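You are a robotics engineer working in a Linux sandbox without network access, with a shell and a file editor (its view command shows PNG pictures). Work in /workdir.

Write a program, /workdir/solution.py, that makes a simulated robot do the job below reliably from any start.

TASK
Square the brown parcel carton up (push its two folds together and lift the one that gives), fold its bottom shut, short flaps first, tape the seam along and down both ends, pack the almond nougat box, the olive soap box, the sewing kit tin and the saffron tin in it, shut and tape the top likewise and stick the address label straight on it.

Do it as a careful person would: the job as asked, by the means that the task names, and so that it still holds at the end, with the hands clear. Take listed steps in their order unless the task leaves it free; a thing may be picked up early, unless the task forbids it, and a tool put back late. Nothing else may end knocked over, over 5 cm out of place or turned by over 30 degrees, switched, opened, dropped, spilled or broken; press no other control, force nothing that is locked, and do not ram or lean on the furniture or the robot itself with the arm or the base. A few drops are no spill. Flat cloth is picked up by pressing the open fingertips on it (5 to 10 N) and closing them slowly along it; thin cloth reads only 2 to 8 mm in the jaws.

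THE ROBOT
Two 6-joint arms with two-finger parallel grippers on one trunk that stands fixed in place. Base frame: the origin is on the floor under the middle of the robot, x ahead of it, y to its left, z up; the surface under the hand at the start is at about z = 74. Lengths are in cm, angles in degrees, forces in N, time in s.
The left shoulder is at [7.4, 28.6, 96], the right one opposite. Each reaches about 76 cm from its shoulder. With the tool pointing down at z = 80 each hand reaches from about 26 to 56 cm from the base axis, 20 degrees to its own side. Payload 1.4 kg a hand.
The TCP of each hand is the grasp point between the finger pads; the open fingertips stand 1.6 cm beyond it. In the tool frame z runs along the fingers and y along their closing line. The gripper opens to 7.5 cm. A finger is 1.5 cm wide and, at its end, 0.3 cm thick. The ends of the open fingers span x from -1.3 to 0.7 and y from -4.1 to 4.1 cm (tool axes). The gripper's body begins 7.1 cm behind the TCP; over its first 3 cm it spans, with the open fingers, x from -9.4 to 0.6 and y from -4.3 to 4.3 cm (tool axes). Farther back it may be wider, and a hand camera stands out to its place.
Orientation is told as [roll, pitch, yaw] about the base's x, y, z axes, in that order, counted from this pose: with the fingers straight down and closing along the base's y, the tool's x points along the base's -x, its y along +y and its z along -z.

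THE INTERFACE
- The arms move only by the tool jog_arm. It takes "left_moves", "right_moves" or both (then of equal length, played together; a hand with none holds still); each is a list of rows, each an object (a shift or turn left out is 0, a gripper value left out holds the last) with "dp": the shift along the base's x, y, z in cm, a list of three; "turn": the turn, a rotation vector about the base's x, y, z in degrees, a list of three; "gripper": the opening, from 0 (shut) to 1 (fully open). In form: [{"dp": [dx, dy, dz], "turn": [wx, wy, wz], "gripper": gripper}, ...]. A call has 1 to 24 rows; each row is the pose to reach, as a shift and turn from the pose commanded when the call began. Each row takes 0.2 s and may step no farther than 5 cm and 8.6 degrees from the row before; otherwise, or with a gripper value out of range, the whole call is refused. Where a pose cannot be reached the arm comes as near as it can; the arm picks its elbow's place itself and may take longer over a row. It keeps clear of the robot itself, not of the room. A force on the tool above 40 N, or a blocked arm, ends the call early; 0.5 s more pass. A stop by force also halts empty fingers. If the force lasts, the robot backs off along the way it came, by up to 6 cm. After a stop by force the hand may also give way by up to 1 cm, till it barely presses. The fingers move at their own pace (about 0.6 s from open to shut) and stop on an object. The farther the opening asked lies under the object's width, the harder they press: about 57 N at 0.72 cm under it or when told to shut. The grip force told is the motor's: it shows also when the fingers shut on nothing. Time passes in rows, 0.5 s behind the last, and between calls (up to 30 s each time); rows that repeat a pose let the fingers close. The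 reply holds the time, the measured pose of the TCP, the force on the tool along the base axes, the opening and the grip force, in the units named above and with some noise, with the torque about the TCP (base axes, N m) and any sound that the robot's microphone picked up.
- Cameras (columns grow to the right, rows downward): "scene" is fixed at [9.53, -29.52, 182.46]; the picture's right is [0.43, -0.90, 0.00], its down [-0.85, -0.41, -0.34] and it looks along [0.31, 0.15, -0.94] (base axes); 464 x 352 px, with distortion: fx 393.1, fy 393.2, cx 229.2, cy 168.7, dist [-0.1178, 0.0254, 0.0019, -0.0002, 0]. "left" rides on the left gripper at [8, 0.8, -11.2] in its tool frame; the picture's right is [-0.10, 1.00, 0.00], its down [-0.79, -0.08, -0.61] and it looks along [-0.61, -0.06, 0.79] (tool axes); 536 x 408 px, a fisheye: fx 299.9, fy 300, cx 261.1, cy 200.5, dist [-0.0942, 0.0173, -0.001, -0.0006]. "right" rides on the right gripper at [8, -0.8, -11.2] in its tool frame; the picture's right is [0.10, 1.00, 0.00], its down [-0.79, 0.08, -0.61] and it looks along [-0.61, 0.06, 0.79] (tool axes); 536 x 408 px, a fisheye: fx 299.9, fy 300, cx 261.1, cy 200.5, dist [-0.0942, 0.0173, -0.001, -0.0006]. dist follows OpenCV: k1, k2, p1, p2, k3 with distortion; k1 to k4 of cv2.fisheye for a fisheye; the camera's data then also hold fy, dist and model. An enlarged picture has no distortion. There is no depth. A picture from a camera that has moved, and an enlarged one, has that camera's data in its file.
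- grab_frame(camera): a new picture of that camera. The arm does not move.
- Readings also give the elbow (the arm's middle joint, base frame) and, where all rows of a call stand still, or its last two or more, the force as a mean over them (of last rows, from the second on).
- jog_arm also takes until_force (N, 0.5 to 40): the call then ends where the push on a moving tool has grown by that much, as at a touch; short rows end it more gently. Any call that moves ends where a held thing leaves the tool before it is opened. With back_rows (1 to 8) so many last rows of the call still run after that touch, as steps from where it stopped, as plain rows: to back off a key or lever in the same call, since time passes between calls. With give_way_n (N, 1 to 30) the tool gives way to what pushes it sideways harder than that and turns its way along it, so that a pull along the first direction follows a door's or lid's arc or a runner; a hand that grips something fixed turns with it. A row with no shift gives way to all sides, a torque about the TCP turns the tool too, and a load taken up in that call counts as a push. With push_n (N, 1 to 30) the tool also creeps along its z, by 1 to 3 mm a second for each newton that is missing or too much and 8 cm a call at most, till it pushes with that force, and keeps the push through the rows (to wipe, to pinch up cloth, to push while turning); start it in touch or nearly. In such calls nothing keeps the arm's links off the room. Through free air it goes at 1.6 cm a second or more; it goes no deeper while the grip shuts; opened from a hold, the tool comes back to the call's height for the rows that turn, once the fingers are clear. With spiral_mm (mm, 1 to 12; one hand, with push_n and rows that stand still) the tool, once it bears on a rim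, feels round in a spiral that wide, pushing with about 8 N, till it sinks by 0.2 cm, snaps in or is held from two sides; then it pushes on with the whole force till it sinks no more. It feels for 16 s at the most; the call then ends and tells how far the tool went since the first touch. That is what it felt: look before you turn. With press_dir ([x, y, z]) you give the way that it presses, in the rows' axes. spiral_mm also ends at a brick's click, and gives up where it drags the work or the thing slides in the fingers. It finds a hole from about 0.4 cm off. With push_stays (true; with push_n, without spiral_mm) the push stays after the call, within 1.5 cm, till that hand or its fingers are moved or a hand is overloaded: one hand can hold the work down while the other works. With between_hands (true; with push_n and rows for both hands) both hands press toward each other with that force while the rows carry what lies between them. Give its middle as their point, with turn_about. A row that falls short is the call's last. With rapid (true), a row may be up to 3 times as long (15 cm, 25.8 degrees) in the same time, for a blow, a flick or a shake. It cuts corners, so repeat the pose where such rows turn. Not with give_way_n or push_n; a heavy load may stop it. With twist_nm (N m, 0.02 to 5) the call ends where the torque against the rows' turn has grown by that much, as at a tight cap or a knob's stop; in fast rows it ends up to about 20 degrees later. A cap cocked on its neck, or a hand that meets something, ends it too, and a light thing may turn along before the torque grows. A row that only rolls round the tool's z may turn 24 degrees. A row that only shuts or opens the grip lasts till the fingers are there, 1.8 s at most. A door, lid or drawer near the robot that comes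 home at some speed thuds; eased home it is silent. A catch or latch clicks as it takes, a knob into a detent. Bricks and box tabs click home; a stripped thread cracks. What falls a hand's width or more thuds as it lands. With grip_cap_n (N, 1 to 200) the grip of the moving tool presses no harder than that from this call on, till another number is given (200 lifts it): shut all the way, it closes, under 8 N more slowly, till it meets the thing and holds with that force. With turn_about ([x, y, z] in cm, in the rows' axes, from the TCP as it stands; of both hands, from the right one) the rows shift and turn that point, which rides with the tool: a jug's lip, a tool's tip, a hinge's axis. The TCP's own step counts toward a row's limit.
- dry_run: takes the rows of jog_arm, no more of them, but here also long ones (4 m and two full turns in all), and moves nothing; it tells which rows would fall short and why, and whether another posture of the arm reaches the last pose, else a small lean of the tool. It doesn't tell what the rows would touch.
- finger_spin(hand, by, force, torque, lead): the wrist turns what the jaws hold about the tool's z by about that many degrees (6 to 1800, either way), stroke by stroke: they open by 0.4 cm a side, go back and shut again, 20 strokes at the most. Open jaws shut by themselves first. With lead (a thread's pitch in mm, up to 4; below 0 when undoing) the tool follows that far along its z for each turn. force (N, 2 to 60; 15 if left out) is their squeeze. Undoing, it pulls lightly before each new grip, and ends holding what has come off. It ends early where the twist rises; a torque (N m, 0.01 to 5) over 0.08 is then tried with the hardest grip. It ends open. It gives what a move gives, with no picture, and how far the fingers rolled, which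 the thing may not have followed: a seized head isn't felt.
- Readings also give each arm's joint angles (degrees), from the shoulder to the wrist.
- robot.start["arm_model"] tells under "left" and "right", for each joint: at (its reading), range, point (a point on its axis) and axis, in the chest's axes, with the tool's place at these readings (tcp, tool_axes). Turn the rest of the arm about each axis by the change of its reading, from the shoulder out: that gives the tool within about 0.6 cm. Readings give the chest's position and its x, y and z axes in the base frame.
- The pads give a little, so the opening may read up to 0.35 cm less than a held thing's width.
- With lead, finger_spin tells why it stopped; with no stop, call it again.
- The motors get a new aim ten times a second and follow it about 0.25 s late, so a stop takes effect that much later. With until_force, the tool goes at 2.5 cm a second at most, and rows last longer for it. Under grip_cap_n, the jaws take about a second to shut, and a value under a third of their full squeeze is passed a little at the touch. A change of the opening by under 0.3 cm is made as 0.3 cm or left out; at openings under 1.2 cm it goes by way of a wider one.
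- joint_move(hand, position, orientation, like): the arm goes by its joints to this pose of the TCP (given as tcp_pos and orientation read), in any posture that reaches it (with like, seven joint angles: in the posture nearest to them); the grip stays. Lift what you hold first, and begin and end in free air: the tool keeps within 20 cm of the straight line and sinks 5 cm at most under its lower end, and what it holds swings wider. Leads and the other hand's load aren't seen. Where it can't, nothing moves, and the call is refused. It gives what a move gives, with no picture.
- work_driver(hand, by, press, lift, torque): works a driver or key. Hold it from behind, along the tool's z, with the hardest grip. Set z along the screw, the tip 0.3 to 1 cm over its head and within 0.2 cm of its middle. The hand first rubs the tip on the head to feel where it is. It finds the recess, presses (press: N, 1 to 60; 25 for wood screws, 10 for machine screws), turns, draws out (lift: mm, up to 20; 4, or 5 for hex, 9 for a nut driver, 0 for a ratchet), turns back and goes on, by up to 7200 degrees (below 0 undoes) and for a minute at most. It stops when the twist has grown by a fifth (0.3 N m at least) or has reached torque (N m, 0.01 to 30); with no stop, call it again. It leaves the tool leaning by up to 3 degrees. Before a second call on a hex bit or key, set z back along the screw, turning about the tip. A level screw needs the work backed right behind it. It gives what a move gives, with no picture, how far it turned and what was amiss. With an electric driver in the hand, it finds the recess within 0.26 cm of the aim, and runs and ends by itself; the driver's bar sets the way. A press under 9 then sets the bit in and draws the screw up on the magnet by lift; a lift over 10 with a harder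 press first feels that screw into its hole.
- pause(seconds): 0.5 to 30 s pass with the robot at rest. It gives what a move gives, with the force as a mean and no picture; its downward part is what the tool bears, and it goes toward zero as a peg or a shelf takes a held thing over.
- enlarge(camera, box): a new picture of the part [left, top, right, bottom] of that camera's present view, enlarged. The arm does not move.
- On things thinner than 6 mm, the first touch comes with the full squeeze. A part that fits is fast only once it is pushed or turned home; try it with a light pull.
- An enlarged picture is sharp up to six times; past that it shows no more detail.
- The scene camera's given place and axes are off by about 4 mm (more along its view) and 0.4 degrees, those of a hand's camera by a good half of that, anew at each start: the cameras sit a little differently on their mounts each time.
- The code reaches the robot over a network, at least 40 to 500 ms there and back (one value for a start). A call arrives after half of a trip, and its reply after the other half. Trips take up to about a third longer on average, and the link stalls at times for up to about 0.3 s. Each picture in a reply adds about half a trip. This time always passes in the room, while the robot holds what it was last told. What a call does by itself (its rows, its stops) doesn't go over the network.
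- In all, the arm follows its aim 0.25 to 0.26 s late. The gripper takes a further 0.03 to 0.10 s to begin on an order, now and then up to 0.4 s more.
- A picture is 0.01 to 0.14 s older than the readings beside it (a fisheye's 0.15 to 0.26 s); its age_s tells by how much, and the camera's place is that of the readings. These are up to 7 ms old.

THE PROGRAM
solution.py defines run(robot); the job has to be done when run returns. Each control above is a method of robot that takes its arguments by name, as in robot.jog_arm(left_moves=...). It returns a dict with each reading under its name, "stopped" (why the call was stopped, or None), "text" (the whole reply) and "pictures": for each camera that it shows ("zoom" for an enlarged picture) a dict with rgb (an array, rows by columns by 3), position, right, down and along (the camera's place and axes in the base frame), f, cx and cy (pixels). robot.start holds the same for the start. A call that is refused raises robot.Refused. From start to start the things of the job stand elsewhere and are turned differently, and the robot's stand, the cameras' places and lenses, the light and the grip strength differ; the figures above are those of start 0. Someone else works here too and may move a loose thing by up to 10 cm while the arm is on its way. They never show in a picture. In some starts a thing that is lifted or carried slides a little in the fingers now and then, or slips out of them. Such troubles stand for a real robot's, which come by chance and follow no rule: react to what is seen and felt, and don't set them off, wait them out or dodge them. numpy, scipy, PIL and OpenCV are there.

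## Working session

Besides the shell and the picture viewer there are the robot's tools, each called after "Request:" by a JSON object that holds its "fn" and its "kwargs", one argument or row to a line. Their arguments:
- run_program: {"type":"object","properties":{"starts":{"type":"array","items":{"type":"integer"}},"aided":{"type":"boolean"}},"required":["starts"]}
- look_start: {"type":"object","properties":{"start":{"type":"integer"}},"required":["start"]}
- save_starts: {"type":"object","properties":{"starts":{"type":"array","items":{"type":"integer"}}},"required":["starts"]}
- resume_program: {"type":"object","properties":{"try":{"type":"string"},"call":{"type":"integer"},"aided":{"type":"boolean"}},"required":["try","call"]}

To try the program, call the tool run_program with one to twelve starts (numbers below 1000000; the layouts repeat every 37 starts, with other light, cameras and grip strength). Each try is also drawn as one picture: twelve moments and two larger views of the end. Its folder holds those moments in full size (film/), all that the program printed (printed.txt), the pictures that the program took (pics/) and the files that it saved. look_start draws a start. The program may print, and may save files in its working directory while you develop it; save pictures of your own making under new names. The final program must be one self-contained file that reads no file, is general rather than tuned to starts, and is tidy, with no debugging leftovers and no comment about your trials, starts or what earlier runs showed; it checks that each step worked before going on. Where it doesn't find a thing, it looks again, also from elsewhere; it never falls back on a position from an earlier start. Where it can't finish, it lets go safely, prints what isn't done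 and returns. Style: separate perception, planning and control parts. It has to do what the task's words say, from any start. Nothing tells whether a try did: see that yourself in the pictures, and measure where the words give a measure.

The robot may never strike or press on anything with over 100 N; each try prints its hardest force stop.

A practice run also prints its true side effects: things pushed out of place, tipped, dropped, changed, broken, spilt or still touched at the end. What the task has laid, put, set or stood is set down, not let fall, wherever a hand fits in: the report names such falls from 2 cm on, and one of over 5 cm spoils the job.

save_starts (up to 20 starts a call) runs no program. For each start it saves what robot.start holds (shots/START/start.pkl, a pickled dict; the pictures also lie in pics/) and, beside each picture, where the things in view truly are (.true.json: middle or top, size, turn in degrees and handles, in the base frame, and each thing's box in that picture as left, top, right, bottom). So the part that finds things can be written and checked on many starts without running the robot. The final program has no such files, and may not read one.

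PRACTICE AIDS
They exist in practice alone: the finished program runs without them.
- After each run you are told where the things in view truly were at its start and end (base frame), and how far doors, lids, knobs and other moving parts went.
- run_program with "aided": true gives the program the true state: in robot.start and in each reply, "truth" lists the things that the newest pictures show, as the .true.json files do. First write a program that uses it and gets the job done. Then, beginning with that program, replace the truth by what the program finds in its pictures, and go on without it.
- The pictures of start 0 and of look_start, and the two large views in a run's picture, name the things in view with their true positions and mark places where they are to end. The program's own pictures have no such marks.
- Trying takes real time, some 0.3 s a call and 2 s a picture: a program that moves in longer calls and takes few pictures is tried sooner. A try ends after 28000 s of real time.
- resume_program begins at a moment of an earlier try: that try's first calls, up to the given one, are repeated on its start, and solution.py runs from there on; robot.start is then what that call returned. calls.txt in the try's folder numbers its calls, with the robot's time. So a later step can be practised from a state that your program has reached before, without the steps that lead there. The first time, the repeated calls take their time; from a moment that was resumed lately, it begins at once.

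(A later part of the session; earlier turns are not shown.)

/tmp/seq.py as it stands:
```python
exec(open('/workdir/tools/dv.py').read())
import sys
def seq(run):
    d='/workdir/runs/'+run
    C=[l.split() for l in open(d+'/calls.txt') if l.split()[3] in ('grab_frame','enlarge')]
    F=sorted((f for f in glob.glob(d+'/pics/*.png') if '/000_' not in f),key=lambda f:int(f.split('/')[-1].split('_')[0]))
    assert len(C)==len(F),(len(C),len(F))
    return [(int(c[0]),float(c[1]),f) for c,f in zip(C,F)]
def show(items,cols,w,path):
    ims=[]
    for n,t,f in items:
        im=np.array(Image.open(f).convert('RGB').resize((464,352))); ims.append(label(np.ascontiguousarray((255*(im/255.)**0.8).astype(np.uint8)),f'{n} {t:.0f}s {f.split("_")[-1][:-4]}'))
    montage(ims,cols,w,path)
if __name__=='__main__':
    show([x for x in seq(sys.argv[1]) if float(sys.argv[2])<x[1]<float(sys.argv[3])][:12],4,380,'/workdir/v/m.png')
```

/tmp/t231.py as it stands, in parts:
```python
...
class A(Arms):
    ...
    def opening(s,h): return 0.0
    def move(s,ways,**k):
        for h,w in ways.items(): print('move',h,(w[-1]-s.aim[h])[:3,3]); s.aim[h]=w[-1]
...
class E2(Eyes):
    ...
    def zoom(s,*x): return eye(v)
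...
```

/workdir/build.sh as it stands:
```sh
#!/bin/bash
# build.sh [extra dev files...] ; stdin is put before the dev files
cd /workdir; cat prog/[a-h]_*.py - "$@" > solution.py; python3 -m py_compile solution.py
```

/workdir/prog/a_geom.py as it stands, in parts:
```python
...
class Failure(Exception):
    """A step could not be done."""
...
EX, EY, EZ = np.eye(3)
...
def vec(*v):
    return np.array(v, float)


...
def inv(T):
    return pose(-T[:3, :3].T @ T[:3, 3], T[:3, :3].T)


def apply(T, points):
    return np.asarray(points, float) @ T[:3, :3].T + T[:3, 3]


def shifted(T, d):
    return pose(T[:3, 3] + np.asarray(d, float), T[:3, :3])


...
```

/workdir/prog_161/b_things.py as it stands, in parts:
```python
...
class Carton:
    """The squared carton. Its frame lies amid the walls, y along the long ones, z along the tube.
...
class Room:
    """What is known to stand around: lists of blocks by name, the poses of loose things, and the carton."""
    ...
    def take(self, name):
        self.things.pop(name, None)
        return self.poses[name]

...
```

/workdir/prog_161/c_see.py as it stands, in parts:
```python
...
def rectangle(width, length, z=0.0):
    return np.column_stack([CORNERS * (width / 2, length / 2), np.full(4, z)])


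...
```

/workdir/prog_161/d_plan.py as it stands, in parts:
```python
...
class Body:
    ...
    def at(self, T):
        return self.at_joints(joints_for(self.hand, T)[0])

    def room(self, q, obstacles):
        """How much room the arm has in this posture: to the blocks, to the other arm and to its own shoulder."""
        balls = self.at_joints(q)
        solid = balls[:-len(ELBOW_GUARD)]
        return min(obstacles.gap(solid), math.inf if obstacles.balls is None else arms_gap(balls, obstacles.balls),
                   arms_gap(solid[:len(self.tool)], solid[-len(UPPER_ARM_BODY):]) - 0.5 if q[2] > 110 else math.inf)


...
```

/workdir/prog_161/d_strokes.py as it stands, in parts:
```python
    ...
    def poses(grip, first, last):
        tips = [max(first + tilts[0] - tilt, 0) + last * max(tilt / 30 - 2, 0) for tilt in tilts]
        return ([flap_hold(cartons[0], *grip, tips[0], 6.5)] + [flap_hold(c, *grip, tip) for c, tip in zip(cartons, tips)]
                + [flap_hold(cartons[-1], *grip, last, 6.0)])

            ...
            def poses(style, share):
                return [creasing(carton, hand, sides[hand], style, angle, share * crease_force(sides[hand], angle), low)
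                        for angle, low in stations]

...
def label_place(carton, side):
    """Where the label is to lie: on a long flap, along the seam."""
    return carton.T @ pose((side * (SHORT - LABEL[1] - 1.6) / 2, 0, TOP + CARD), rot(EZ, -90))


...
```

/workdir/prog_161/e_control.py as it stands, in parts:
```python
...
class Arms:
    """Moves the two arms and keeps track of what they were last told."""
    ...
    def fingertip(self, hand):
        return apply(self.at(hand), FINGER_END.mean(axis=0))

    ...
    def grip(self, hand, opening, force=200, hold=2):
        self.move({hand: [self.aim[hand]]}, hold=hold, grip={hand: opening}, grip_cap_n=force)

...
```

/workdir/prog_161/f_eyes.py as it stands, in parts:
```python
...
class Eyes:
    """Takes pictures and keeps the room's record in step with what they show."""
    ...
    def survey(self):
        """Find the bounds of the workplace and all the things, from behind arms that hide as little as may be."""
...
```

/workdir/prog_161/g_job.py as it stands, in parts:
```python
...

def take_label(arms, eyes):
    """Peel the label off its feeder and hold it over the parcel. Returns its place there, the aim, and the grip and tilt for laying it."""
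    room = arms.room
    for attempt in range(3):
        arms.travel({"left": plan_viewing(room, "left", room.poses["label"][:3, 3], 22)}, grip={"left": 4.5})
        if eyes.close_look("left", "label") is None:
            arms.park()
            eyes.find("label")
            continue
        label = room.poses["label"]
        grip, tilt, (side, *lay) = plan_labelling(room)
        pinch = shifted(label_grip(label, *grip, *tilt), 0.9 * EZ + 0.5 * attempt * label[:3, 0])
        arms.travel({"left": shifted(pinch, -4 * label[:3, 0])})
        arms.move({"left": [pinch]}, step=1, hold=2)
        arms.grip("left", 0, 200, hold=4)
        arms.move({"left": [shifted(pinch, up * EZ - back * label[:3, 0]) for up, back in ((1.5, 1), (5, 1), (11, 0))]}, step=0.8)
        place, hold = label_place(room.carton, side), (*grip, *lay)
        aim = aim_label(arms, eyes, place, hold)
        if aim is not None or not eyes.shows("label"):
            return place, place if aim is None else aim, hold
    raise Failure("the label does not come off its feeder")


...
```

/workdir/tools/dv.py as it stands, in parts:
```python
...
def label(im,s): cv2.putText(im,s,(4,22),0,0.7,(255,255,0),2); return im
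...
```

Request:
{"fn": "run_program", "kwargs": {
  "starts": [305,319],
  "aided": true
}}

```text
start 305: the program ran to its end; ended at 135 s after 69 calls; force stops 0; side effects: parcel label is still touched; picture: runs/163_start305/film.png
truly, at the start (base frame, cm): brown parcel carton middle [43.9, -1.9, 74.2], turned -86.0 degrees; almond nougat box middle [34.4, -49.7, 75.3], turned 109.0 degrees; brown parcel carton inside top [39.4, -2.2, 82.8], turned -86.0 degrees; olive soap box middle [52.8, -48.6, 75.7], turned -166.0 degrees; sewing kit tin middle [40.9, -35.6, 75.2], turned -76.0 degrees; saffron tin middle [62.1, -41.5, 75.2], turned -94.0 degrees; address label middle [46.7, 39.0, 81.5], turned -98.0 degrees; label feeder middle [49.3, 38.6, 77.7], turned -98.0 degrees; brown parcel carton back bottom flap middle [35.7, -19.5, 75.2], turned to 0.0 degrees (shut 90.0, open 0.0); brown parcel carton back wall middle [45.1, -18.8, 75.2], turned to 178.0 degrees (shut 90.0, open 0.0); red tape gun middle [47.7, 20.4, 76.9], turned -2.0 degrees; brown parcel carton back top flap middle [54.5, -18.1, 75.2], turned to 0.0 degrees (shut 90.0, open 0.0); brown parcel carton front bottom flap middle [34.5, -2.5, 74.2], turned to 0.0 degrees (shut 90.0, open 0.0); softener insert middle [42.5, -58.6, 75.9], turned -87.0 degrees; brown parcel carton left bottom flap middle [34.7, 1.0, 74.9], turned to 0.0 degrees (shut 90.0, open 0.0); brown parcel carton left wall middle [43.6, 1.6, 74.9], turned to 2.0 degrees (shut 90.0, open 0.0)
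truly, at the end (base frame, cm): brown parcel carton middle [43.9, -1.9, 74.2], turned -86.0 degrees; almond nougat box middle [34.4, -49.7, 75.3], turned 109.0 degrees; brown parcel carton inside top [39.4, -2.2, 82.8], turned -86.0 degrees; olive soap box middle [52.8, -48.6, 75.7], turned -166.0 degrees; sewing kit tin middle [40.9, -35.6, 75.2], turned -76.0 degrees; saffron tin middle [62.1, -41.5, 75.2], turned -94.0 degrees; address label middle [35.8, 3.5, 92.2], turned -161.0 degrees; brown parcel carton left bottom flap middle [34.7, 1.0, 74.9], turned to 0.0 degrees (shut 90.0, open 0.0); brown parcel carton front bottom flap middle [34.5, -2.5, 74.2], turned to 0.0 degrees (shut 90.0, open 0.0); brown parcel carton left wall middle [43.6, 1.6, 74.9], turned to 2.0 degrees (shut 90.0, open 0.0); brown parcel carton left top flap middle [52.6, 2.3, 74.9], turned to 0.0 degrees (shut 90.0, open 0.0); red tape gun middle [47.7, 20.4, 76.9], turned -2.0 degrees; brown parcel carton front top flap middle [53.3, -1.2, 74.2], turned to 0.0 degrees (shut 90.0, open 0.0); brown parcel carton back bottom flap middle [35.7, -19.5, 75.2], turned to 0.0 degrees (shut 90.0, open 0.0); label feeder middle [41.0, 34.2, 77.7], turned -105.0 degrees; brown parcel carton back wall middle [45.1, -18.8, 75.2], turned to 178.0 degrees (shut 90.0, open 0.0)
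truly, parts that move: brown parcel carton back bottom flap turns from 90 (shut) to 0 (open) degrees: 0 at the start, 0 to 0 on the way, 0 at the end; brown parcel carton back wall turns from 90 (shut) to 0 (open) degrees: 178 at the start, 178 to 178 on the way, 178 at the end; brown parcel carton back top flap turns from 90 (shut) to 0 (open) degrees: 0 at the start, 0 to 0 on the way, 0 at the end; brown parcel carton front bottom flap turns from 90 (shut) to 0 (open) degrees: 0 at the start, 0 to 0 on the way, 0 at the end; brown parcel carton left bottom flap turns from 90 (shut) to 0 (open) degrees: 0 at the start, 0 to 0 on the way, 0 at the end; brown parcel carton left wall turns from 90 (shut) to 0 (open) degrees: 2 at the start, 2 to 2 on the way, 2 at the end; brown parcel carton left top flap turns from 90 (shut) to 0 (open) degrees: 0 at the start, 0 to 0 on the way, 0 at the end; brown parcel carton front top flap turns from 90 (shut) to 0 (open) degrees: 0 at the start, 0 to 0 on the way, 0 at the end
label [46.9 39.4 81.5] -8 (65, 1) (0, 10)
at [-4.3 -1.4  1.1] [-2.8 -1.5  2.1] 4.46 
pinched [-4.4 -1.2  0.5] [ 2.8  3.9 -1.8] 0.31 [('address label', [46.7, 39.7, 82.1], -98.0), ('label feeder', [49.3, 39.0, 78.3], -99.0)]
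peel [-5.2 -1.7  5.6] [  1.4   0.4 -17.9] 0.26 [('address label', [45.4, 38.8, 85.2], -99.0), ('label feeder', [46.4, 37.3, 81.0], -99.0)]
over [ -8.5 -35.5  13.5] [-0.1  1.6  0.5] 0.02 [('address label', [35.8, 3.5, 92.2], -161.0), ('label feeder', [41.0, 34.2, 77.7], -105.0)]
aim [-1.4 -1.1  0. ]

start 319: the program ran to its end; ended at 169 s after 71 calls; force stops 0; side effects: parcel label is still touched; picture: runs/163_start319/film.png
truly, at the start (base frame, cm): brown parcel carton middle [51.3, 7.4, 74.2], turned -90.0 degrees; almond nougat box middle [50.6, -30.8, 75.3], turned 77.0 degrees; brown parcel carton inside top [46.9, 7.4, 82.8], turned -90.0 degrees; olive soap box middle [37.9, -41.2, 75.7], turned -57.0 degrees; sewing kit tin middle [34.8, -22.1, 75.2], turned 20.0 degrees; saffron tin middle [62.6, -39.6, 75.2], turned 32.0 degrees; address label middle [39.9, 42.9, 81.5], turned -82.0 degrees; label feeder middle [42.5, 43.3, 77.7], turned -82.0 degrees; softener insert middle [42.5, -53.6, 75.9], turned -87.0 degrees; drawer front panel middle [38.3, -70.0, 77.6], turned -90.0 degrees; red tape gun middle [52.1, 27.4, 76.9], turned -1.0 degrees; liquid detergent gate middle [55.0, -54.0, 76.8], turned -85.0 degrees; brown parcel carton left bottom flap middle [42.3, 10.8, 74.9], turned to 0.0 degrees (shut 90.0, open 0.0); brown parcel carton front bottom flap middle [41.9, 7.3, 74.2], turned to 0.0 degrees (shut 90.0, open 0.0); soap drawer body middle [54.6, -70.0, 76.4], turned -90.0 degrees; brown parcel carton left wall middle [51.3, 10.9, 74.9], turned to 2.0 degrees (shut 90.0, open 0.0)
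truly, at the end (base frame, cm): almond nougat box middle [50.6, -30.8, 75.3], turned 77.0 degrees; brown parcel carton inside top [46.9, 7.4, 82.8], turned -90.0 degrees; olive soap box middle [37.9, -41.2, 75.7], turned -57.0 degrees; sewing kit tin middle [34.8, -22.1, 75.2], turned 20.0 degrees; saffron tin middle [62.6, -39.6, 75.2], turned 32.0 degrees; address label middle [34.8, 3.6, 90.9], turned -171.0 degrees; brown parcel carton left bottom flap middle [42.3, 10.8, 74.9], turned to 0.0 degrees (shut 90.0, open 0.0); brown parcel carton front bottom flap middle [41.9, 7.3, 74.2], turned to 0.0 degrees (shut 90.0, open 0.0); brown parcel carton back bottom flap middle [42.1, -9.7, 75.2], turned to 0.0 degrees (shut 90.0, open 0.0); brown parcel carton left wall middle [51.3, 10.9, 74.9], turned to 2.0 degrees (shut 90.0, open 0.0); brown parcel carton right bottom flap middle [42.5, -13.2, 74.5], turned to -0.0 degrees (shut 90.0, open 0.0); brown parcel carton back wall middle [51.4, -9.6, 75.2], turned to 178.0 degrees (shut 90.0, open 0.0); brown parcel carton right wall middle [51.5, -13.1, 74.5], turned to 2.0 degrees (shut 90.0, open 0.0); brown parcel carton left top flap middle [60.3, 11.0, 74.9], turned to 0.0 degrees (shut 90.0, open 0.0); brown parcel carton front top flap middle [60.7, 7.5, 74.2], turned to 0.0 degrees (shut 90.0, open 0.0); red tape gun middle [52.1, 27.4, 76.9], turned -1.0 degrees
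truly, parts that move: brown parcel carton left bottom flap turns from 90 (shut) to 0 (open) degrees: 0 at the start, 0 to 0 on the way, 0 at the end; brown parcel carton front bottom flap turns from 90 (shut) to 0 (open) degrees: 0 at the start, 0 to 0 on the way, 0 at the end; brown parcel carton left wall turns from 90 (shut) to 0 (open) degrees: 2 at the start, 2 to 2 on the way, 2 at the end; brown parcel carton left top flap turns from 90 (shut) to 0 (open) degrees: 0 at the start, 0 to 0 on the way, 0 at the end; brown parcel carton front top flap turns from 90 (shut) to 0 (open) degrees: 0 at the start, 0 to 0 on the way, 0 at the end; brown parcel carton back bottom flap turns from 90 (shut) to 0 (open) degrees: 0 at the start, 0 to 0 on the way, 0 at the end; brown parcel carton back wall turns from 90 (shut) to 0 (open) degrees: 178 at the start, 178 to 178 on the way, 178 at the end; brown parcel carton right bottom flap turns from 90 (shut) to 0 (open) degrees: -0 at the start, -0 to -0 on the way, -0 at the end
label [39.8 43.2 81.5] 7 (50, 1) (30, 0)
at [-4.2 -1.1  0.9] [-0.8 -0.8  1.1] 4.53 
pinched [-4.  -1.2  1.2] [0.  0.5 0.6] 0.02 [('address label', [40.1, 43.0, 82.4], -82.0), ('label feeder', [42.5, 43.3, 77.7], -82.0)]
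peel [-4.2 -1.2 11.8] [ 0.4  0.4 -0.4] 0.02 [('address label', [38.7, 42.7, 90.4], -82.0), ('label feeder', [42.5, 43.3, 77.7], -82.0)]
over [-10.8 -36.5  13.3] [ 0.2 -0.8  0.2] 0.02 [('address label', [34.8, 3.6, 90.9], -171.0)]
aim [-0.4 -0.3  0. ]
```

```bash
cd /workdir; cp final_161.py solution.py; export OMP_NUM_THREADS=1 OPENBLAS_NUM_THREADS=1; cat > /tmp/s1.py <<'E'
exec(open('/tmp/seq.py').read().split("if __name__")[0])
r=sys.argv[1]; items=[]
for s in sys.argv[2:]:
    a=seq(f'{r}_start{s}'); k=max(i for i,x in enumerate(a) if x[2].endswith('left.png'))
    items+=a[k:k+3]+a[-1:]
show(items,4,420,'/workdir/v/m.png')
E
python /tmp/s1.py 163 305 319
```

```text
(no output)
```

View /workdir/v/m.png

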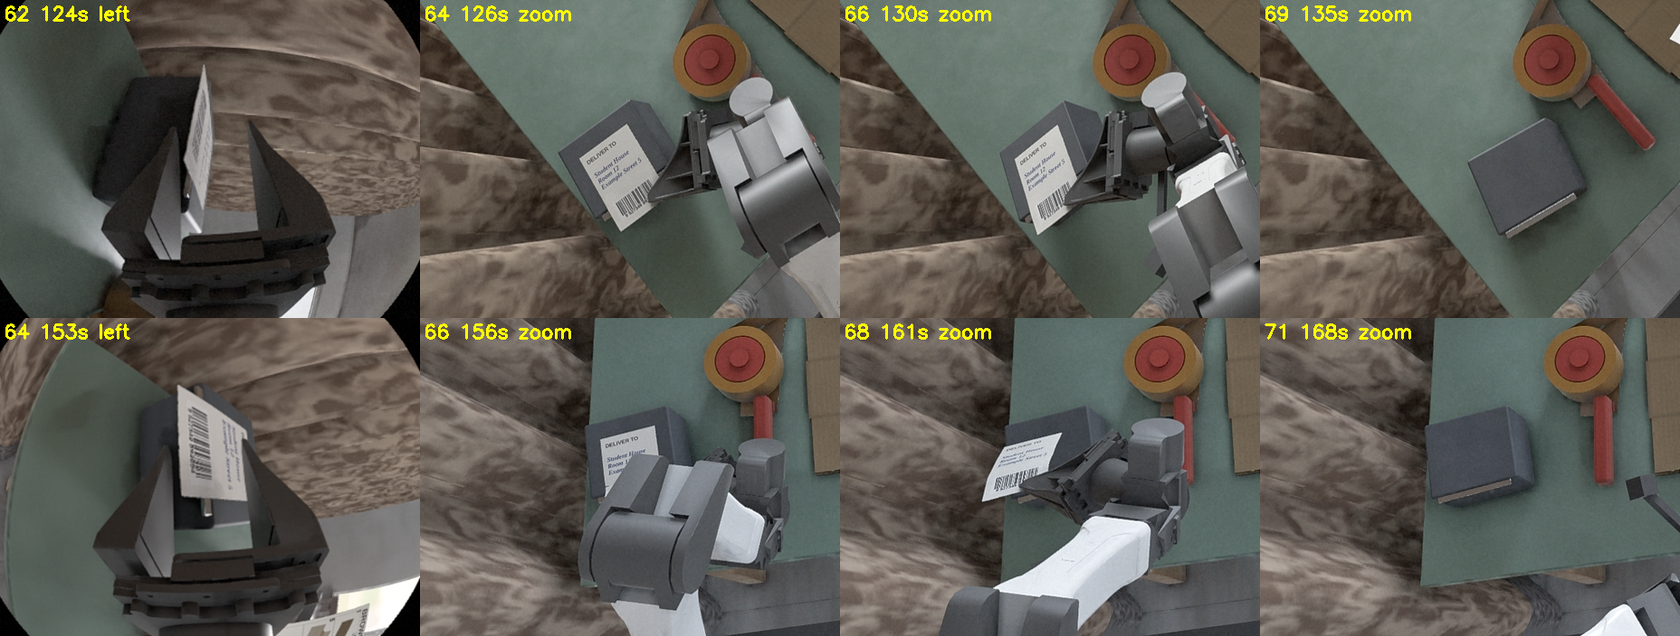

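```bash
cd /workdir; python - <<'E'
p='prog/g_job.py'; s=open(p).read()
old=s[s.index('        arms.move({"left": [pinch]}, step=1, hold=2)\n        arms.grip("left", 0, 200, hold=4)\n        arms.move({"left": [shifted(pinch, up * EZ - back * label'):s.index('        place, hold = label_place(room.carton, side), (*grip, *lay)')]
assert s.count(old)==1 and old.count('\n')==3
s=s.replace(old,'        peel_label(arms, pinch, -label[:3, 0])\n')
s=s.replace('def take_label(arms, eyes):','''def peel_label(arms, pinch, out):
    """Pinch the label's free end and lift it off. If the jaws catch the feeder's bar too, let go and pinch farther out."""
    for _ in range(4):
        arms.move({"left": [pinch]}, step=1, hold=2)
        arms.grip("left", 0, 200, hold=4)
        if arms.opening("left") < 0.12:
            low = arms.at("left")[2, 3]
            arms.move({"left": [shifted(pinch, up * EZ + out) for up in (1.5, 3)]}, step=0.8)
            if arms.at("left")[2, 3] > low + 1.3:
                arms.move({"left": [shifted(pinch, 5 * EZ + out), shifted(pinch, 11 * EZ)]}, step=0.8)
                return
            arms.move({"left": [pinch]}, step=1)
        arms.grip("left", 2)
        pinch = shifted(pinch, 0.5 * out)
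    arms.move({"left": [shifted(pinch, 4 * out)]}, step=1)
    raise Failure("the label cannot be pinched clear of its feeder")


def take_label(arms, eyes):''')
open(p,'w').write(s)
E
diff prog/g_job.py prog_161/g_job.py
cat > dev/peel2.py <<'E'


def plan_labelling(room):
    return (65, 1), (0, 10), (-1, 30, 10)


def run(robot):
    np.set_printoptions(suppress=True, precision=1)
    arms = Arms(robot, Room()); eyes = Eyes(arms); room = arms.room
    eyes.goods = lambda names: None
    eyes.survey()
    room.take("flat"); room.carton = Carton((39, 4, 0, 90), 90, 90)
    play = arms.play
    def loud(*a, **k):
        r = play(*a, **k)
        print(apply(inv(room.poses["label"]), arms.fingertip("left")), vec(*arms.state["left_ft_force"]), arms.opening("left"), r)
        return r
    arms.play = loud
    place, aim, hold = take_label(arms, eyes)
    print("aim", (aim - place)[:3, 3])
    eyes.zoom(apply(room.poses["label"], rectangle(34, 34)), 4)
    print([(t["name"], t["centre"], t["yaw"]) for t in arms.state["truth"] if "label" in t["name"]])
E
echo "" | ./build.sh dev/peel2.py
```

```text
738,755d737
< def peel_label(arms, pinch, out):
<     """Pinch the label's free end and lift it off. If the jaws catch the feeder's bar too, let go and pinch farther out."""
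<     for _ in range(4):
<         arms.move({"left": [pinch]}, step=1, hold=2)
<         arms.grip("left", 0, 200, hold=4)
<         if arms.opening("left") < 0.12:
<             low = arms.at("left")[2, 3]
<             arms.move({"left": [shifted(pinch, up * EZ + out) for up in (1.5, 3)]}, step=0.8)
<             if arms.at("left")[2, 3] > low + 1.3:
<                 arms.move({"left": [shifted(pinch, 5 * EZ + out), shifted(pinch, 11 * EZ)]}, step=0.8)
<                 return
<             arms.move({"left": [pinch]}, step=1)
<         arms.grip("left", 2)
<         pinch = shifted(pinch, 0.5 * out)
<     arms.move({"left": [shifted(pinch, 4 * out)]}, step=1)
<     raise Failure("the label cannot be pinched clear of its feeder")
< 
< 
769c751,753
<         peel_label(arms, pinch, -label[:3, 0])
---
>         arms.move({"left": [pinch]}, step=1, hold=2)
>         arms.grip("left", 0, 200, hold=4)
>         arms.move({"left": [shifted(pinch, up * EZ - back * label[:3, 0]) for up, back in ((1.5, 1), (5, 1), (11, 0))]}, step=0.8)
```

Request:
{"fn": "run_program", "kwargs": {
  "starts": [305,342],
  "aided": true
}}

```text
start 305: the program ran to its end; ended at 142 s after 73 calls; force stops 0; side effects: parcel label is still touched; picture: runs/164_start305/film.png
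truly, at the start (base frame, cm): brown parcel carton middle [43.9, -1.9, 74.2], turned -86.0 degrees; almond nougat box middle [34.4, -49.7, 75.3], turned 109.0 degrees; brown parcel carton inside top [39.4, -2.2, 82.8], turned -86.0 degrees; olive soap box middle [52.8, -48.6, 75.7], turned -166.0 degrees; sewing kit tin middle [40.9, -35.6, 75.2], turned -76.0 degrees; saffron tin middle [62.1, -41.5, 75.2], turned -94.0 degrees; address label middle [46.7, 39.0, 81.5], turned -98.0 degrees; label feeder middle [49.3, 38.6, 77.7], turned -98.0 degrees; brown parcel carton back bottom flap middle [35.7, -19.5, 75.2], turned to 0.0 degrees (shut 90.0, open 0.0); brown parcel carton back wall middle [45.1, -18.8, 75.2], turned to 178.0 degrees (shut 90.0, open 0.0); red tape gun middle [47.7, 20.4, 76.9], turned -2.0 degrees; brown parcel carton back top flap middle [54.5, -18.1, 75.2], turned to 0.0 degrees (shut 90.0, open 0.0); brown parcel carton front bottom flap middle [34.5, -2.5, 74.2], turned to 0.0 degrees (shut 90.0, open 0.0); softener insert middle [42.5, -58.6, 75.9], turned -87.0 degrees; brown parcel carton left bottom flap middle [34.7, 1.0, 74.9], turned to 0.0 degrees (shut 90.0, open 0.0); brown parcel carton left wall middle [43.6, 1.6, 74.9], turned to 2.0 degrees (shut 90.0, open 0.0)
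truly, at the end (base frame, cm): brown parcel carton middle [43.9, -1.9, 74.2], turned -86.0 degrees; almond nougat box middle [34.4, -49.7, 75.3], turned 109.0 degrees; brown parcel carton inside top [39.4, -2.2, 82.8], turned -86.0 degrees; olive soap box middle [52.8, -48.6, 75.7], turned -166.0 degrees; sewing kit tin middle [40.9, -35.6, 75.2], turned -76.0 degrees; saffron tin middle [62.1, -41.5, 75.2], turned -94.0 degrees; address label middle [35.0, 2.1, 91.9], turned -178.0 degrees; brown parcel carton left bottom flap middle [34.7, 1.0, 74.9], turned to 0.0 degrees (shut 90.0, open 0.0); brown parcel carton front bottom flap middle [34.5, -2.5, 74.2], turned to 0.0 degrees (shut 90.0, open 0.0); brown parcel carton left wall middle [43.6, 1.6, 74.9], turned to 2.0 degrees (shut 90.0, open 0.0); brown parcel carton left top flap middle [52.6, 2.3, 74.9], turned to 0.0 degrees (shut 90.0, open 0.0); red tape gun middle [47.7, 20.4, 76.9], turned -2.0 degrees; brown parcel carton front top flap middle [53.3, -1.2, 74.2], turned to 0.0 degrees (shut 90.0, open 0.0); brown parcel carton back bottom flap middle [35.7, -19.5, 75.2], turned to 0.0 degrees (shut 90.0, open 0.0); brown parcel carton back wall middle [45.1, -18.8, 75.2], turned to 178.0 degrees (shut 90.0, open 0.0); brown parcel carton right bottom flap middle [36.4, -23.0, 74.5], turned to -0.0 degrees (shut 90.0, open 0.0)
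truly, parts that move: brown parcel carton back bottom flap turns from 90 (shut) to 0 (open) degrees: 0 at the start, 0 to 0 on the way, 0 at the end; brown parcel carton back wall turns from 90 (shut) to 0 (open) degrees: 178 at the start, 178 to 178 on the way, 178 at the end; brown parcel carton back top flap turns from 90 (shut) to 0 (open) degrees: 0 at the start, 0 to 0 on the way, 0 at the end; brown parcel carton front bottom flap turns from 90 (shut) to 0 (open) degrees: 0 at the start, 0 to 0 on the way, 0 at the end; brown parcel carton left bottom flap turns from 90 (shut) to 0 (open) degrees: 0 at the start, 0 to 0 on the way, 0 at the end; brown parcel carton left wall turns from 90 (shut) to 0 (open) degrees: 2 at the start, 2 to 2 on the way, 2 at the end; brown parcel carton left top flap turns from 90 (shut) to 0 (open) degrees: 0 at the start, 0 to 0 on the way, 0 at the end; brown parcel carton front top flap turns from 90 (shut) to 0 (open) degrees: 0 at the start, 0 to 0 on the way, 0 at the end
[ 0.8 -3.3  8.4] [-1.4 -0.9 -0.8] 4.46 None
[-8.2 -1.4  1. ] [-0.5  0.2  1.4] 4.46 None
[-4.2 -1.5  1. ] [-3.  -0.3  2.2] 4.46 None
[-4.3 -1.2  0.5] [ 3.3  4.4 -2.7] 0.34 None
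[-4.5 -1.4  0.2] [ 1.   0.5 -1.9] 2.04 None
[-4.6 -1.4  0.2] [ 1.8  0.9 -3.5] 2.04 None
[-4.6 -1.2  0.3] [ 5.7  3.2 -4.2] 0.34 None
[-4.8 -1.5  0.3] [ 1.1  0.  -2.5] 2.04 None
[-5.  -1.5  0.2] [ 1.6 -0.1 -2.3] 2.06 None
[-5.1 -1.5  0.4] [1.1 0.5 0.7] 0.02 None
[-6.1 -1.3  3.7] [ 0.7 -0.2 -1.3] 0.02 None
[-5.3 -1.3 11.7] [-0.4  0.3 -3.4] 0.02 None
[ -8.2 -35.5  13.6] [0.7 0.2 2.5] 0.02 None
aim [-0.8  0.1  0. ]
[('address label', [35.0, 2.1, 91.9], -178.0)]

start 342: the program ran to its end; ended at 180 s after 74 calls; force stops 0; side effects: parcel label is still touched; picture: runs/164_start342/film.png
truly, at the start (base frame, cm): brown parcel carton middle [43.9, -1.9, 74.2], turned -86.0 degrees; almond nougat box middle [34.4, -49.7, 75.3], turned 109.0 degrees; brown parcel carton inside top [39.4, -2.2, 82.8], turned -86.0 degrees; olive soap box middle [52.8, -48.6, 75.7], turned -166.0 degrees; sewing kit tin middle [40.9, -35.6, 75.2], turned -76.0 degrees; saffron tin middle [62.1, -41.5, 75.2], turned -94.0 degrees; address label middle [46.7, 39.0, 81.5], turned -98.0 degrees; label feeder middle [49.3, 38.6, 77.7], turned -98.0 degrees; softener insert middle [42.5, -58.6, 75.9], turned -87.0 degrees; red tape gun middle [47.7, 20.4, 76.9], turned -2.0 degrees; drawer front panel middle [38.3, -75.0, 77.6], turned -90.0 degrees; brown parcel carton right bottom flap middle [36.4, -23.0, 74.5], turned to -0.0 degrees (shut 90.0, open 0.0); liquid detergent gate middle [55.0, -59.0, 76.8], turned -85.0 degrees; brown parcel carton back bottom flap middle [35.7, -19.5, 75.2], turned to 0.0 degrees (shut 90.0, open 0.0); brown parcel carton left bottom flap middle [34.7, 1.0, 74.9], turned to 0.0 degrees (shut 90.0, open 0.0)
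truly, at the end (base frame, cm): brown parcel carton middle [43.9, -1.9, 74.2], turned -86.0 degrees; almond nougat box middle [34.4, -49.7, 75.3], turned 109.0 degrees; brown parcel carton inside top [39.4, -2.2, 82.8], turned -86.0 degrees; olive soap box middle [52.8, -48.6, 75.7], turned -166.0 degrees; sewing kit tin middle [40.9, -35.6, 75.2], turned -76.0 degrees; saffron tin middle [62.1, -41.5, 75.2], turned -94.0 degrees; address label middle [35.3, 2.1, 92.2], turned -180.0 degrees; brown parcel carton left bottom flap middle [34.7, 1.0, 74.9], turned to 0.0 degrees (shut 90.0, open 0.0); brown parcel carton front bottom flap middle [34.5, -2.5, 74.2], turned to 0.0 degrees (shut 90.0, open 0.0); brown parcel carton left wall middle [43.6, 1.6, 74.9], turned to 2.0 degrees (shut 90.0, open 0.0); brown parcel carton left top flap middle [52.6, 2.3, 74.9], turned to 0.0 degrees (shut 90.0, open 0.0); red tape gun middle [47.7, 20.4, 76.9], turned -2.0 degrees; brown parcel carton front top flap middle [53.3, -1.2, 74.2], turned to 0.0 degrees (shut 90.0, open 0.0); brown parcel carton back bottom flap middle [35.7, -19.5, 75.2], turned to 0.0 degrees (shut 90.0, open 0.0); brown parcel carton back wall middle [45.1, -18.8, 75.2], turned to 178.0 degrees (shut 90.0, open 0.0); brown parcel carton right bottom flap middle [36.4, -23.0, 74.5], turned to -0.0 degrees (shut 90.0, open 0.0)
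truly, parts that move: brown parcel carton right bottom flap turns from 90 (shut) to 0 (open) degrees: -0 at the start, -0 to -0 on the way, -0 at the end; brown parcel carton back bottom flap turns from 90 (shut) to 0 (open) degrees: 0 at the start, 0 to 0 on the way, 0 at the end; brown parcel carton left bottom flap turns from 90 (shut) to 0 (open) degrees: 0 at the start, 0 to 0 on the way, 0 at the end; brown parcel carton left wall turns from 90 (shut) to 0 (open) degrees: 2 at the start, 2 to 2 on the way, 2 at the end; brown parcel carton front bottom flap turns from 90 (shut) to 0 (open) degrees: 0 at the start, 0 to 0 on the way, 0 at the end; brown parcel carton left top flap turns from 90 (shut) to 0 (open) degrees: 0 at the start, 0 to 0 on the way, 0 at the end; brown parcel carton front top flap turns from 90 (shut) to 0 (open) degrees: 0 at the start, 0 to 0 on the way, 0 at the end; brown parcel carton back wall turns from 90 (shut) to 0 (open) degrees: 178 at the start, 178 to 178 on the way, 178 at the end
[ 1.  -3.6  8.4] [-7.4  0.1 -1.5] 4.46 None
[-8.3 -1.4  0.9] [-0.7  0.5  0. ] 4.46 None
[-4.2 -1.4  1. ] [-1.1  0.2  0.8] 4.46 None
[-4.2 -1.2  0.5] [ 2.2  3.3 -0.1] 0.34 None
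[-4.4 -1.3  0.2] [-0.4  0.6 -0.8] 2.05 None
[-4.5 -1.4  0.2] [ 2.  -0.2 -2.5] 2.05 None
[-4.7 -1.1  0.4] [6.4 4.7 0.2] 0.34 None
[-4.8 -1.2  0.2] [ 1.5  1.2 -2.3] 2.01 None
[-5.1 -1.3  0.2] [ 1.3  0.5 -2.7] 2.05 None
[-5.2 -1.3  0.4] [ 0.2  0.7 -1.7] 0.03 None
[-6.2 -1.3  3.6] [ 2.   0.9 -1.5] 0.03 None
[-5.3 -1.4 11.7] [-0.4  0.2 -0.8] 0.03 None
[ -7.9 -35.2  13.9] [ 0.1 -1.6 -1.5] 0.03 None
aim [-0.8  0.5  0. ]
[('address label', [35.3, 2.1, 92.2], -180.0)]
```

```bash
cd /workdir; echo "" | ./build.sh; export OMP_NUM_THREADS=1 OPENBLAS_NUM_THREADS=1; python /tmp/s1.py 164 305 342
```

```text
(no output)
```

View /workdir/v/m.png

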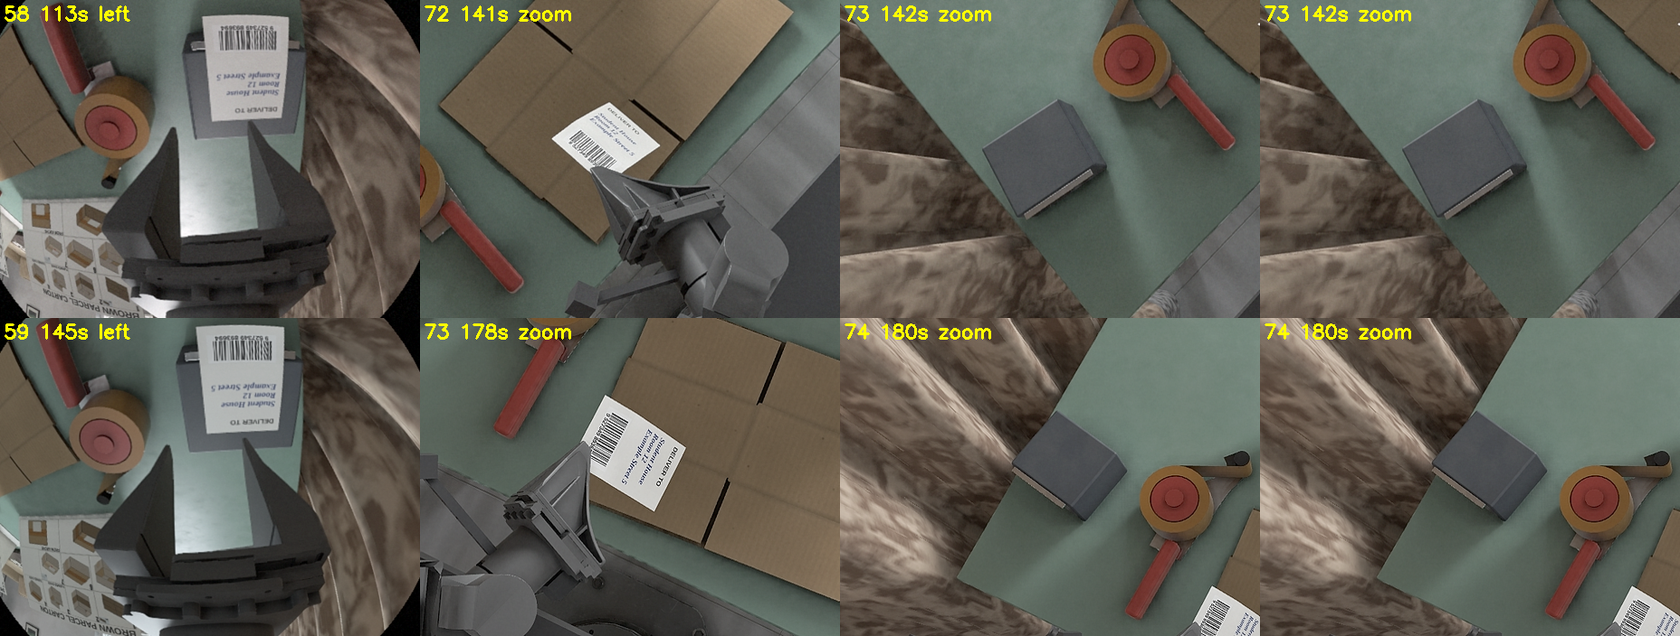

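```bash
cd /workdir; echo "" | ./build.sh; diff solution.py final_161.py | grep -c '^[<>]'; tail -5 solution.py; grep -c "truth\|pickle\|open(" solution.py; cp solution.py final_165.py; cp -r prog prog_165
```

```text
22
                let_go(arms, eyes)
            return
    print("The parcel is packed, taped and labelled.")

0
```

Request:
{"fn": "run_program", "kwargs": {
  "starts": [370,372,374,375,377,384,387,388,389,391,394,395]
}}

```text
start 370: the program ran to its end; ended at 1256 s after 447 calls; force stops 0; side effects: none; picture: runs/165_start370/film.png
truly, at the start (base frame, cm): almond nougat box middle [30.5, -40.1, 75.3], turned 96.0 degrees; brown parcel carton inside top [31.8, 2.1, 82.8], turned -75.0 degrees; olive soap box middle [43.8, -31.6, 75.7], turned -84.0 degrees; sewing kit tin middle [55.1, -31.7, 75.2], turned -89.0 degrees; saffron tin middle [59.0, -43.3, 75.2], turned 84.0 degrees; address label middle [46.9, 41.8, 81.5], turned -83.0 degrees; brown parcel carton back bottom flap middle [31.4, -15.5, 75.2], turned to 0.0 degrees (shut 90.0, open 0.0); brown parcel carton back wall middle [40.5, -13.1, 75.2], turned to 178.0 degrees (shut 90.0, open 0.0); brown parcel carton left bottom flap middle [26.6, 4.4, 74.9], turned to 0.0 degrees (shut 90.0, open 0.0); brown parcel carton front bottom flap middle [27.1, 0.9, 74.2], turned to 0.0 degrees (shut 90.0, open 0.0); brown parcel carton left wall middle [35.2, 6.7, 74.9], turned to 2.0 degrees (shut 90.0, open 0.0); brown parcel carton back top flap middle [49.6, -10.7, 75.2], turned to 0.0 degrees (shut 90.0, open 0.0); brown parcel carton left top flap middle [43.9, 9.0, 74.9], turned to 0.0 degrees (shut 90.0, open 0.0); brown parcel carton front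 top flap middle [45.2, 5.7, 74.2], turned to 0.0 degrees (shut 90.0, open 0.0); softener insert middle [37.5, -53.6, 75.9], turned -87.0 degrees; red tape gun middle [44.6, 26.6, 76.9], turned 4.0 degrees
truly, at the end (base frame, cm): brown parcel carton middle [50.7, 3.7, 79.2], turned -88.0 degrees; address label middle [37.7, 3.4, 84.5], turned -177.0 degrees; brown parcel carton left top flap middle [41.7, 11.2, 83.9], turned to 89.9 degrees (shut 90.0, open 0.0); brown parcel carton left wall middle [41.6, 15.5, 79.2], turned to 89.7 degrees (shut 90.0, open 0.0); softener insert middle [37.5, -53.6, 75.9], turned -87.0 degrees; brown parcel carton back top flap middle [37.7, 3.1, 84.3], turned to 90.2 degrees (shut 90.0, open 0.0); drawer front panel middle [33.3, -70.0, 77.6], turned -90.0 degrees; red tape gun middle [44.0, 26.7, 76.9], turned 3.0 degrees; brown parcel carton back wall middle [33.4, 2.9, 79.2], turned to 90.3 degrees (shut 90.0, open 0.0); brown parcel carton front top flap middle [46.4, 3.5, 84.3], turned to 90.2 degrees (shut 90.0, open 0.0); label feeder middle [49.5, 42.1, 77.7], turned -83.0 degrees; liquid detergent gate middle [50.0, -54.0, 76.8], turned -85.0 degrees
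truly, parts that move: brown parcel carton back bottom flap turns from 90 (shut) to 0 (open) degrees: 0 at the start, -6.9 to 90.7 on the way, 90 at the end; brown parcel carton back wall turns from 90 (shut) to 0 (open) degrees: 178 at the start, 45 to 178 on the way, 90.3 at the end; brown parcel carton left bottom flap turns from 90 (shut) to 0 (open) degrees: 0 at the start, 0 to 144.1 on the way, 89.7 at the end; brown parcel carton front bottom flap turns from 90 (shut) to 0 (open) degrees: 0 at the start, -2.8 to 90.5 on the way, 90 at the end; brown parcel carton left wall turns from 90 (shut) to 0 (open) degrees: 2 at the start, 2 to 135 on the way, 89.7 at the end; brown parcel carton back top flap turns from 90 (shut) to 0 (open) degrees: 0 at the start, -0.9 to 90.3 on the way, 90.2 at the end; brown parcel carton left top flap turns from 90 (shut) to 0 (open) degrees: 0 at the start, 0 to 115.3 on the way, 89.9 at the end; brown parcel carton front top flap turns from 90 (shut) to 0 (open) degrees: 0 at the start, -2.2 to 90.3 on the way, 90.2 at the end
The parcel is packed, taped and labelled.

start 372: the program ran to its end; ended at 1280 s after 452 calls; force stops 0; side effects: none; picture: runs/165_start372/film.png
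truly, at the start (base frame, cm): brown parcel carton middle [41.0, 14.5, 74.2], turned -90.0 degrees; almond nougat box middle [35.0, -33.2, 75.3], turned 27.0 degrees; brown parcel carton inside top [36.5, 14.5, 82.8], turned -90.0 degrees; olive soap box middle [27.3, -20.9, 75.7], turned -179.0 degrees; sewing kit tin middle [47.3, -31.0, 75.2], turned -78.0 degrees; saffron tin middle [58.2, -33.3, 75.2], turned 173.0 degrees; address label middle [45.5, 52.5, 81.5], turned -90.0 degrees; softener insert middle [37.5, -43.6, 75.9], turned -87.0 degrees; drawer front panel middle [33.3, -60.0, 77.6], turned -90.0 degrees; label feeder middle [48.1, 52.5, 77.7], turned -90.0 degrees; red tape gun middle [44.4, 36.5, 76.9], turned 0.0 degrees; liquid detergent gate middle [50.0, -44.0, 76.8], turned -85.0 degrees; soap drawer body middle [49.6, -60.0, 76.4], turned -90.0 degrees; brown parcel carton left bottom flap middle [32.0, 18.0, 74.9], turned to 0.0 degrees (shut 90.0, open 0.0); brown parcel carton left wall middle [41.0, 18.0, 74.9], turned to 2.0 degrees (shut 90.0, open 0.0); bleach insert middle [36.5, -75.9, 75.9], turned -94.0 degrees
truly, at the end (base frame, cm): brown parcel carton middle [47.0, -3.4, 79.2], turned -138.0 degrees; brown parcel carton inside top [41.2, 3.0, 74.8], turned -138.0 degrees; olive soap box middle [45.1, 1.3, 76.3], turned 133.0 degrees; saffron tin middle [44.7, 1.4, 79.2], turned 133.0 degrees; address label middle [45.5, 52.5, 81.5], turned -90.0 degrees; brown parcel carton back top flap middle [37.4, 6.6, 86.9], turned to 53.1 degrees (shut 90.0, open 0.0); drawer front panel middle [33.3, -60.0, 77.6], turned -90.0 degrees; brown parcel carton back wall middle [35.1, 9.2, 79.2], turned to 91.8 degrees (shut 90.0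, open 0.0); softener insert middle [37.5, -43.6, 75.9], turned -87.0 degrees; red tape gun middle [48.1, 40.4, 80.3], turned -125.0 degrees; brown parcel carton left top flap middle [47.0, 8.0, 84.0], turned to 88.8 degrees (shut 90.0, open 0.0); brown parcel carton right top flap middle [35.0, -2.3, 83.0], turned to 102.4 degrees (shut 90.0, open 0.0); brown parcel carton front top flap middle [44.7, -0.9, 86.9], turned to 52.8 degrees (shut 90.0, open 0.0); brown parcel carton back bottom flap middle [37.9, 6.0, 74.2], turned to 90.0 degrees (shut 90.0, open 0.0); liquid detergent gate middle [50.0, -44.0, 76.8], turned -85.0 degrees; bleach insert middle [36.5, -75.9, 75.9], turned -94.0 degrees
truly, parts that move: brown parcel carton left bottom flap turns from 90 (shut) to 0 (open) degrees: 0 at the start, -0.4 to 151.2 on the way, 89.7 at the end; brown parcel carton left wall turns from 90 (shut) to 0 (open) degrees: 2 at the start, 2 to 135 on the way, 88.2 at the end; brown parcel carton front bottom flap turns from 90 (shut) to 0 (open) degrees: 0 at the start, -1.5 to 90.3 on the way, 90 at the end; brown parcel carton left top flap turns from 90 (shut) to 0 (open) degrees: 0 at the start, -0.1 to 112 on the way, 88.8 at the end; brown parcel carton back bottom flap turns from 90 (shut) to 0 (open) degrees: 0 at the start, -3.2 to 90.5 on the way, 90 at the end; brown parcel carton back wall turns from 90 (shut) to 0 (open) degrees: 178 at the start, 45 to 178 on the way, 91.8 at the end; brown parcel carton right bottom flap turns from 90 (shut) to 0 (open) degrees: -0 at the start, -0.7 to 164.3 on the way, 89.7 at the end; brown parcel carton front top flap turns from 90 (shut) to 0 (open) degrees: 0 at the start, -2.8 to 90.3 on the way, 52.8 at the end
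The tape gun is not back in its place: the gun does not come into the hand
Stopped: the gun does not come into the hand. Not done: tape the top; stick the label on

start 374: the program ran to its end; ended at 1444 s after 482 calls; force stops 0; side effects: none; picture: runs/165_start374/film.png
truly, at the start (base frame, cm): brown parcel carton middle [34.4, -6.9, 74.2], turned -106.0 degrees; almond nougat box middle [46.7, -52.8, 75.3], turned 112.0 degrees; brown parcel carton inside top [30.1, -5.7, 82.8], turned -106.0 degrees; olive soap box middle [35.0, -48.8, 75.7], turned 1.0 degrees; sewing kit tin middle [24.9, -42.7, 75.2], turned 164.0 degrees; saffron tin middle [53.7, -35.8, 75.2], turned -25.0 degrees; address label middle [50.4, 31.7, 81.5], turned -70.0 degrees; brown parcel carton back top flap middle [38.8, -25.8, 75.2], turned to 0.0 degrees (shut 90.0, open 0.0); brown parcel carton back wall middle [29.8, -23.2, 75.2], turned to 178.0 degrees (shut 90.0, open 0.0); brown parcel carton right bottom flap middle [20.1, -24.2, 74.5], turned to -0.0 degrees (shut 90.0, open 0.0); brown parcel carton back bottom flap middle [20.7, -20.7, 75.2], turned to 0.0 degrees (shut 90.0, open 0.0); label feeder middle [52.8, 32.6, 77.7], turned -70.0 degrees; red tape gun middle [40.0, 14.9, 76.9], turned -2.0 degrees; brown parcel carton front top flap middle [43.4, -9.5, 74.2], turned to 0.0 degrees (shut 90.0, open 0.0); softener insert middle [32.5, -63.6, 75.9], turned -87.0 degrees; brown parcel carton left top flap middle [44.0, -6.0, 74.9], turned to 0.0 degrees (shut 90.0, open 0.0)
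truly, at the end (base frame, cm): brown parcel carton middle [45.4, -5.1, 79.2], turned -93.0 degrees; address label middle [33.0, -5.3, 84.5], turned 175.0 degrees; softener insert middle [32.5, -63.6, 75.9], turned -87.0 degrees; brown parcel carton left top flap middle [37.3, 2.9, 83.9], turned to 89.9 degrees (shut 90.0, open 0.0); brown parcel carton left wall middle [37.3, 7.2, 79.2], turned to 87.8 degrees (shut 90.0, open 0.0); red tape gun middle [40.4, 16.1, 76.9], turned -3.0 degrees; brown parcel carton back top flap middle [32.3, -5.1, 84.3], turned to 90.2 degrees (shut 90.0, open 0.0); liquid detergent gate middle [45.0, -64.0, 76.8], turned -85.0 degrees; label feeder middle [52.8, 32.6, 77.7], turned -70.0 degrees; drawer front panel middle [28.3, -80.0, 77.6], turned -90.0 degrees; brown parcel carton back wall middle [28.0, -4.9, 79.2], turned to 92.2 degrees (shut 90.0, open 0.0); brown parcel carton left bottom flap middle [37.3, 2.9, 74.5], turned to 89.7 degrees (shut 90.0, open 0.0); brown parcel carton front top flap middle [41.1, -4.9, 84.3], turned to 90.2 degrees (shut 90.0, open 0.0)
truly, parts that move: brown parcel carton back top flap turns from 90 (shut) to 0 (open) degrees: 0 at the start, -1.2 to 90.3 on the way, 90.2 at the end; brown parcel carton back wall turns from 90 (shut) to 0 (open) degrees: 178 at the start, 45 to 178 on the way, 92.2 at the end; brown parcel carton right bottom flap turns from 90 (shut) to 0 (open) degrees: -0 at the start, -0.9 to 160.6 on the way, 89.7 at the end; brown parcel carton back bottom flap turns from 90 (shut) to 0 (open) degrees: 0 at the start, -5.7 to 90.5 on the way, 90 at the end; brown parcel carton front top flap turns from 90 (shut) to 0 (open) degrees: 0 at the start, -2.4 to 90.3 on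 the way, 90.2 at the end; brown parcel carton left top flap turns from 90 (shut) to 0 (open) degrees: 0 at the start, 0 to 111.9 on the way, 89.9 at the end; brown parcel carton left bottom flap turns from 90 (shut) to 0 (open) degrees: 0 at the start, -0.2 to 152.8 on the way, 89.7 at the end; brown parcel carton left wall turns from 90 (shut) to 0 (open) degrees: 2 at the start, 2 to 135 on the way, 87.8 at the end
The parcel is packed, taped and labelled.

start 375: the program ran to its end; ended at 1285 s after 461 calls; force stops 0; side effects: none; picture: runs/165_start375/film.png
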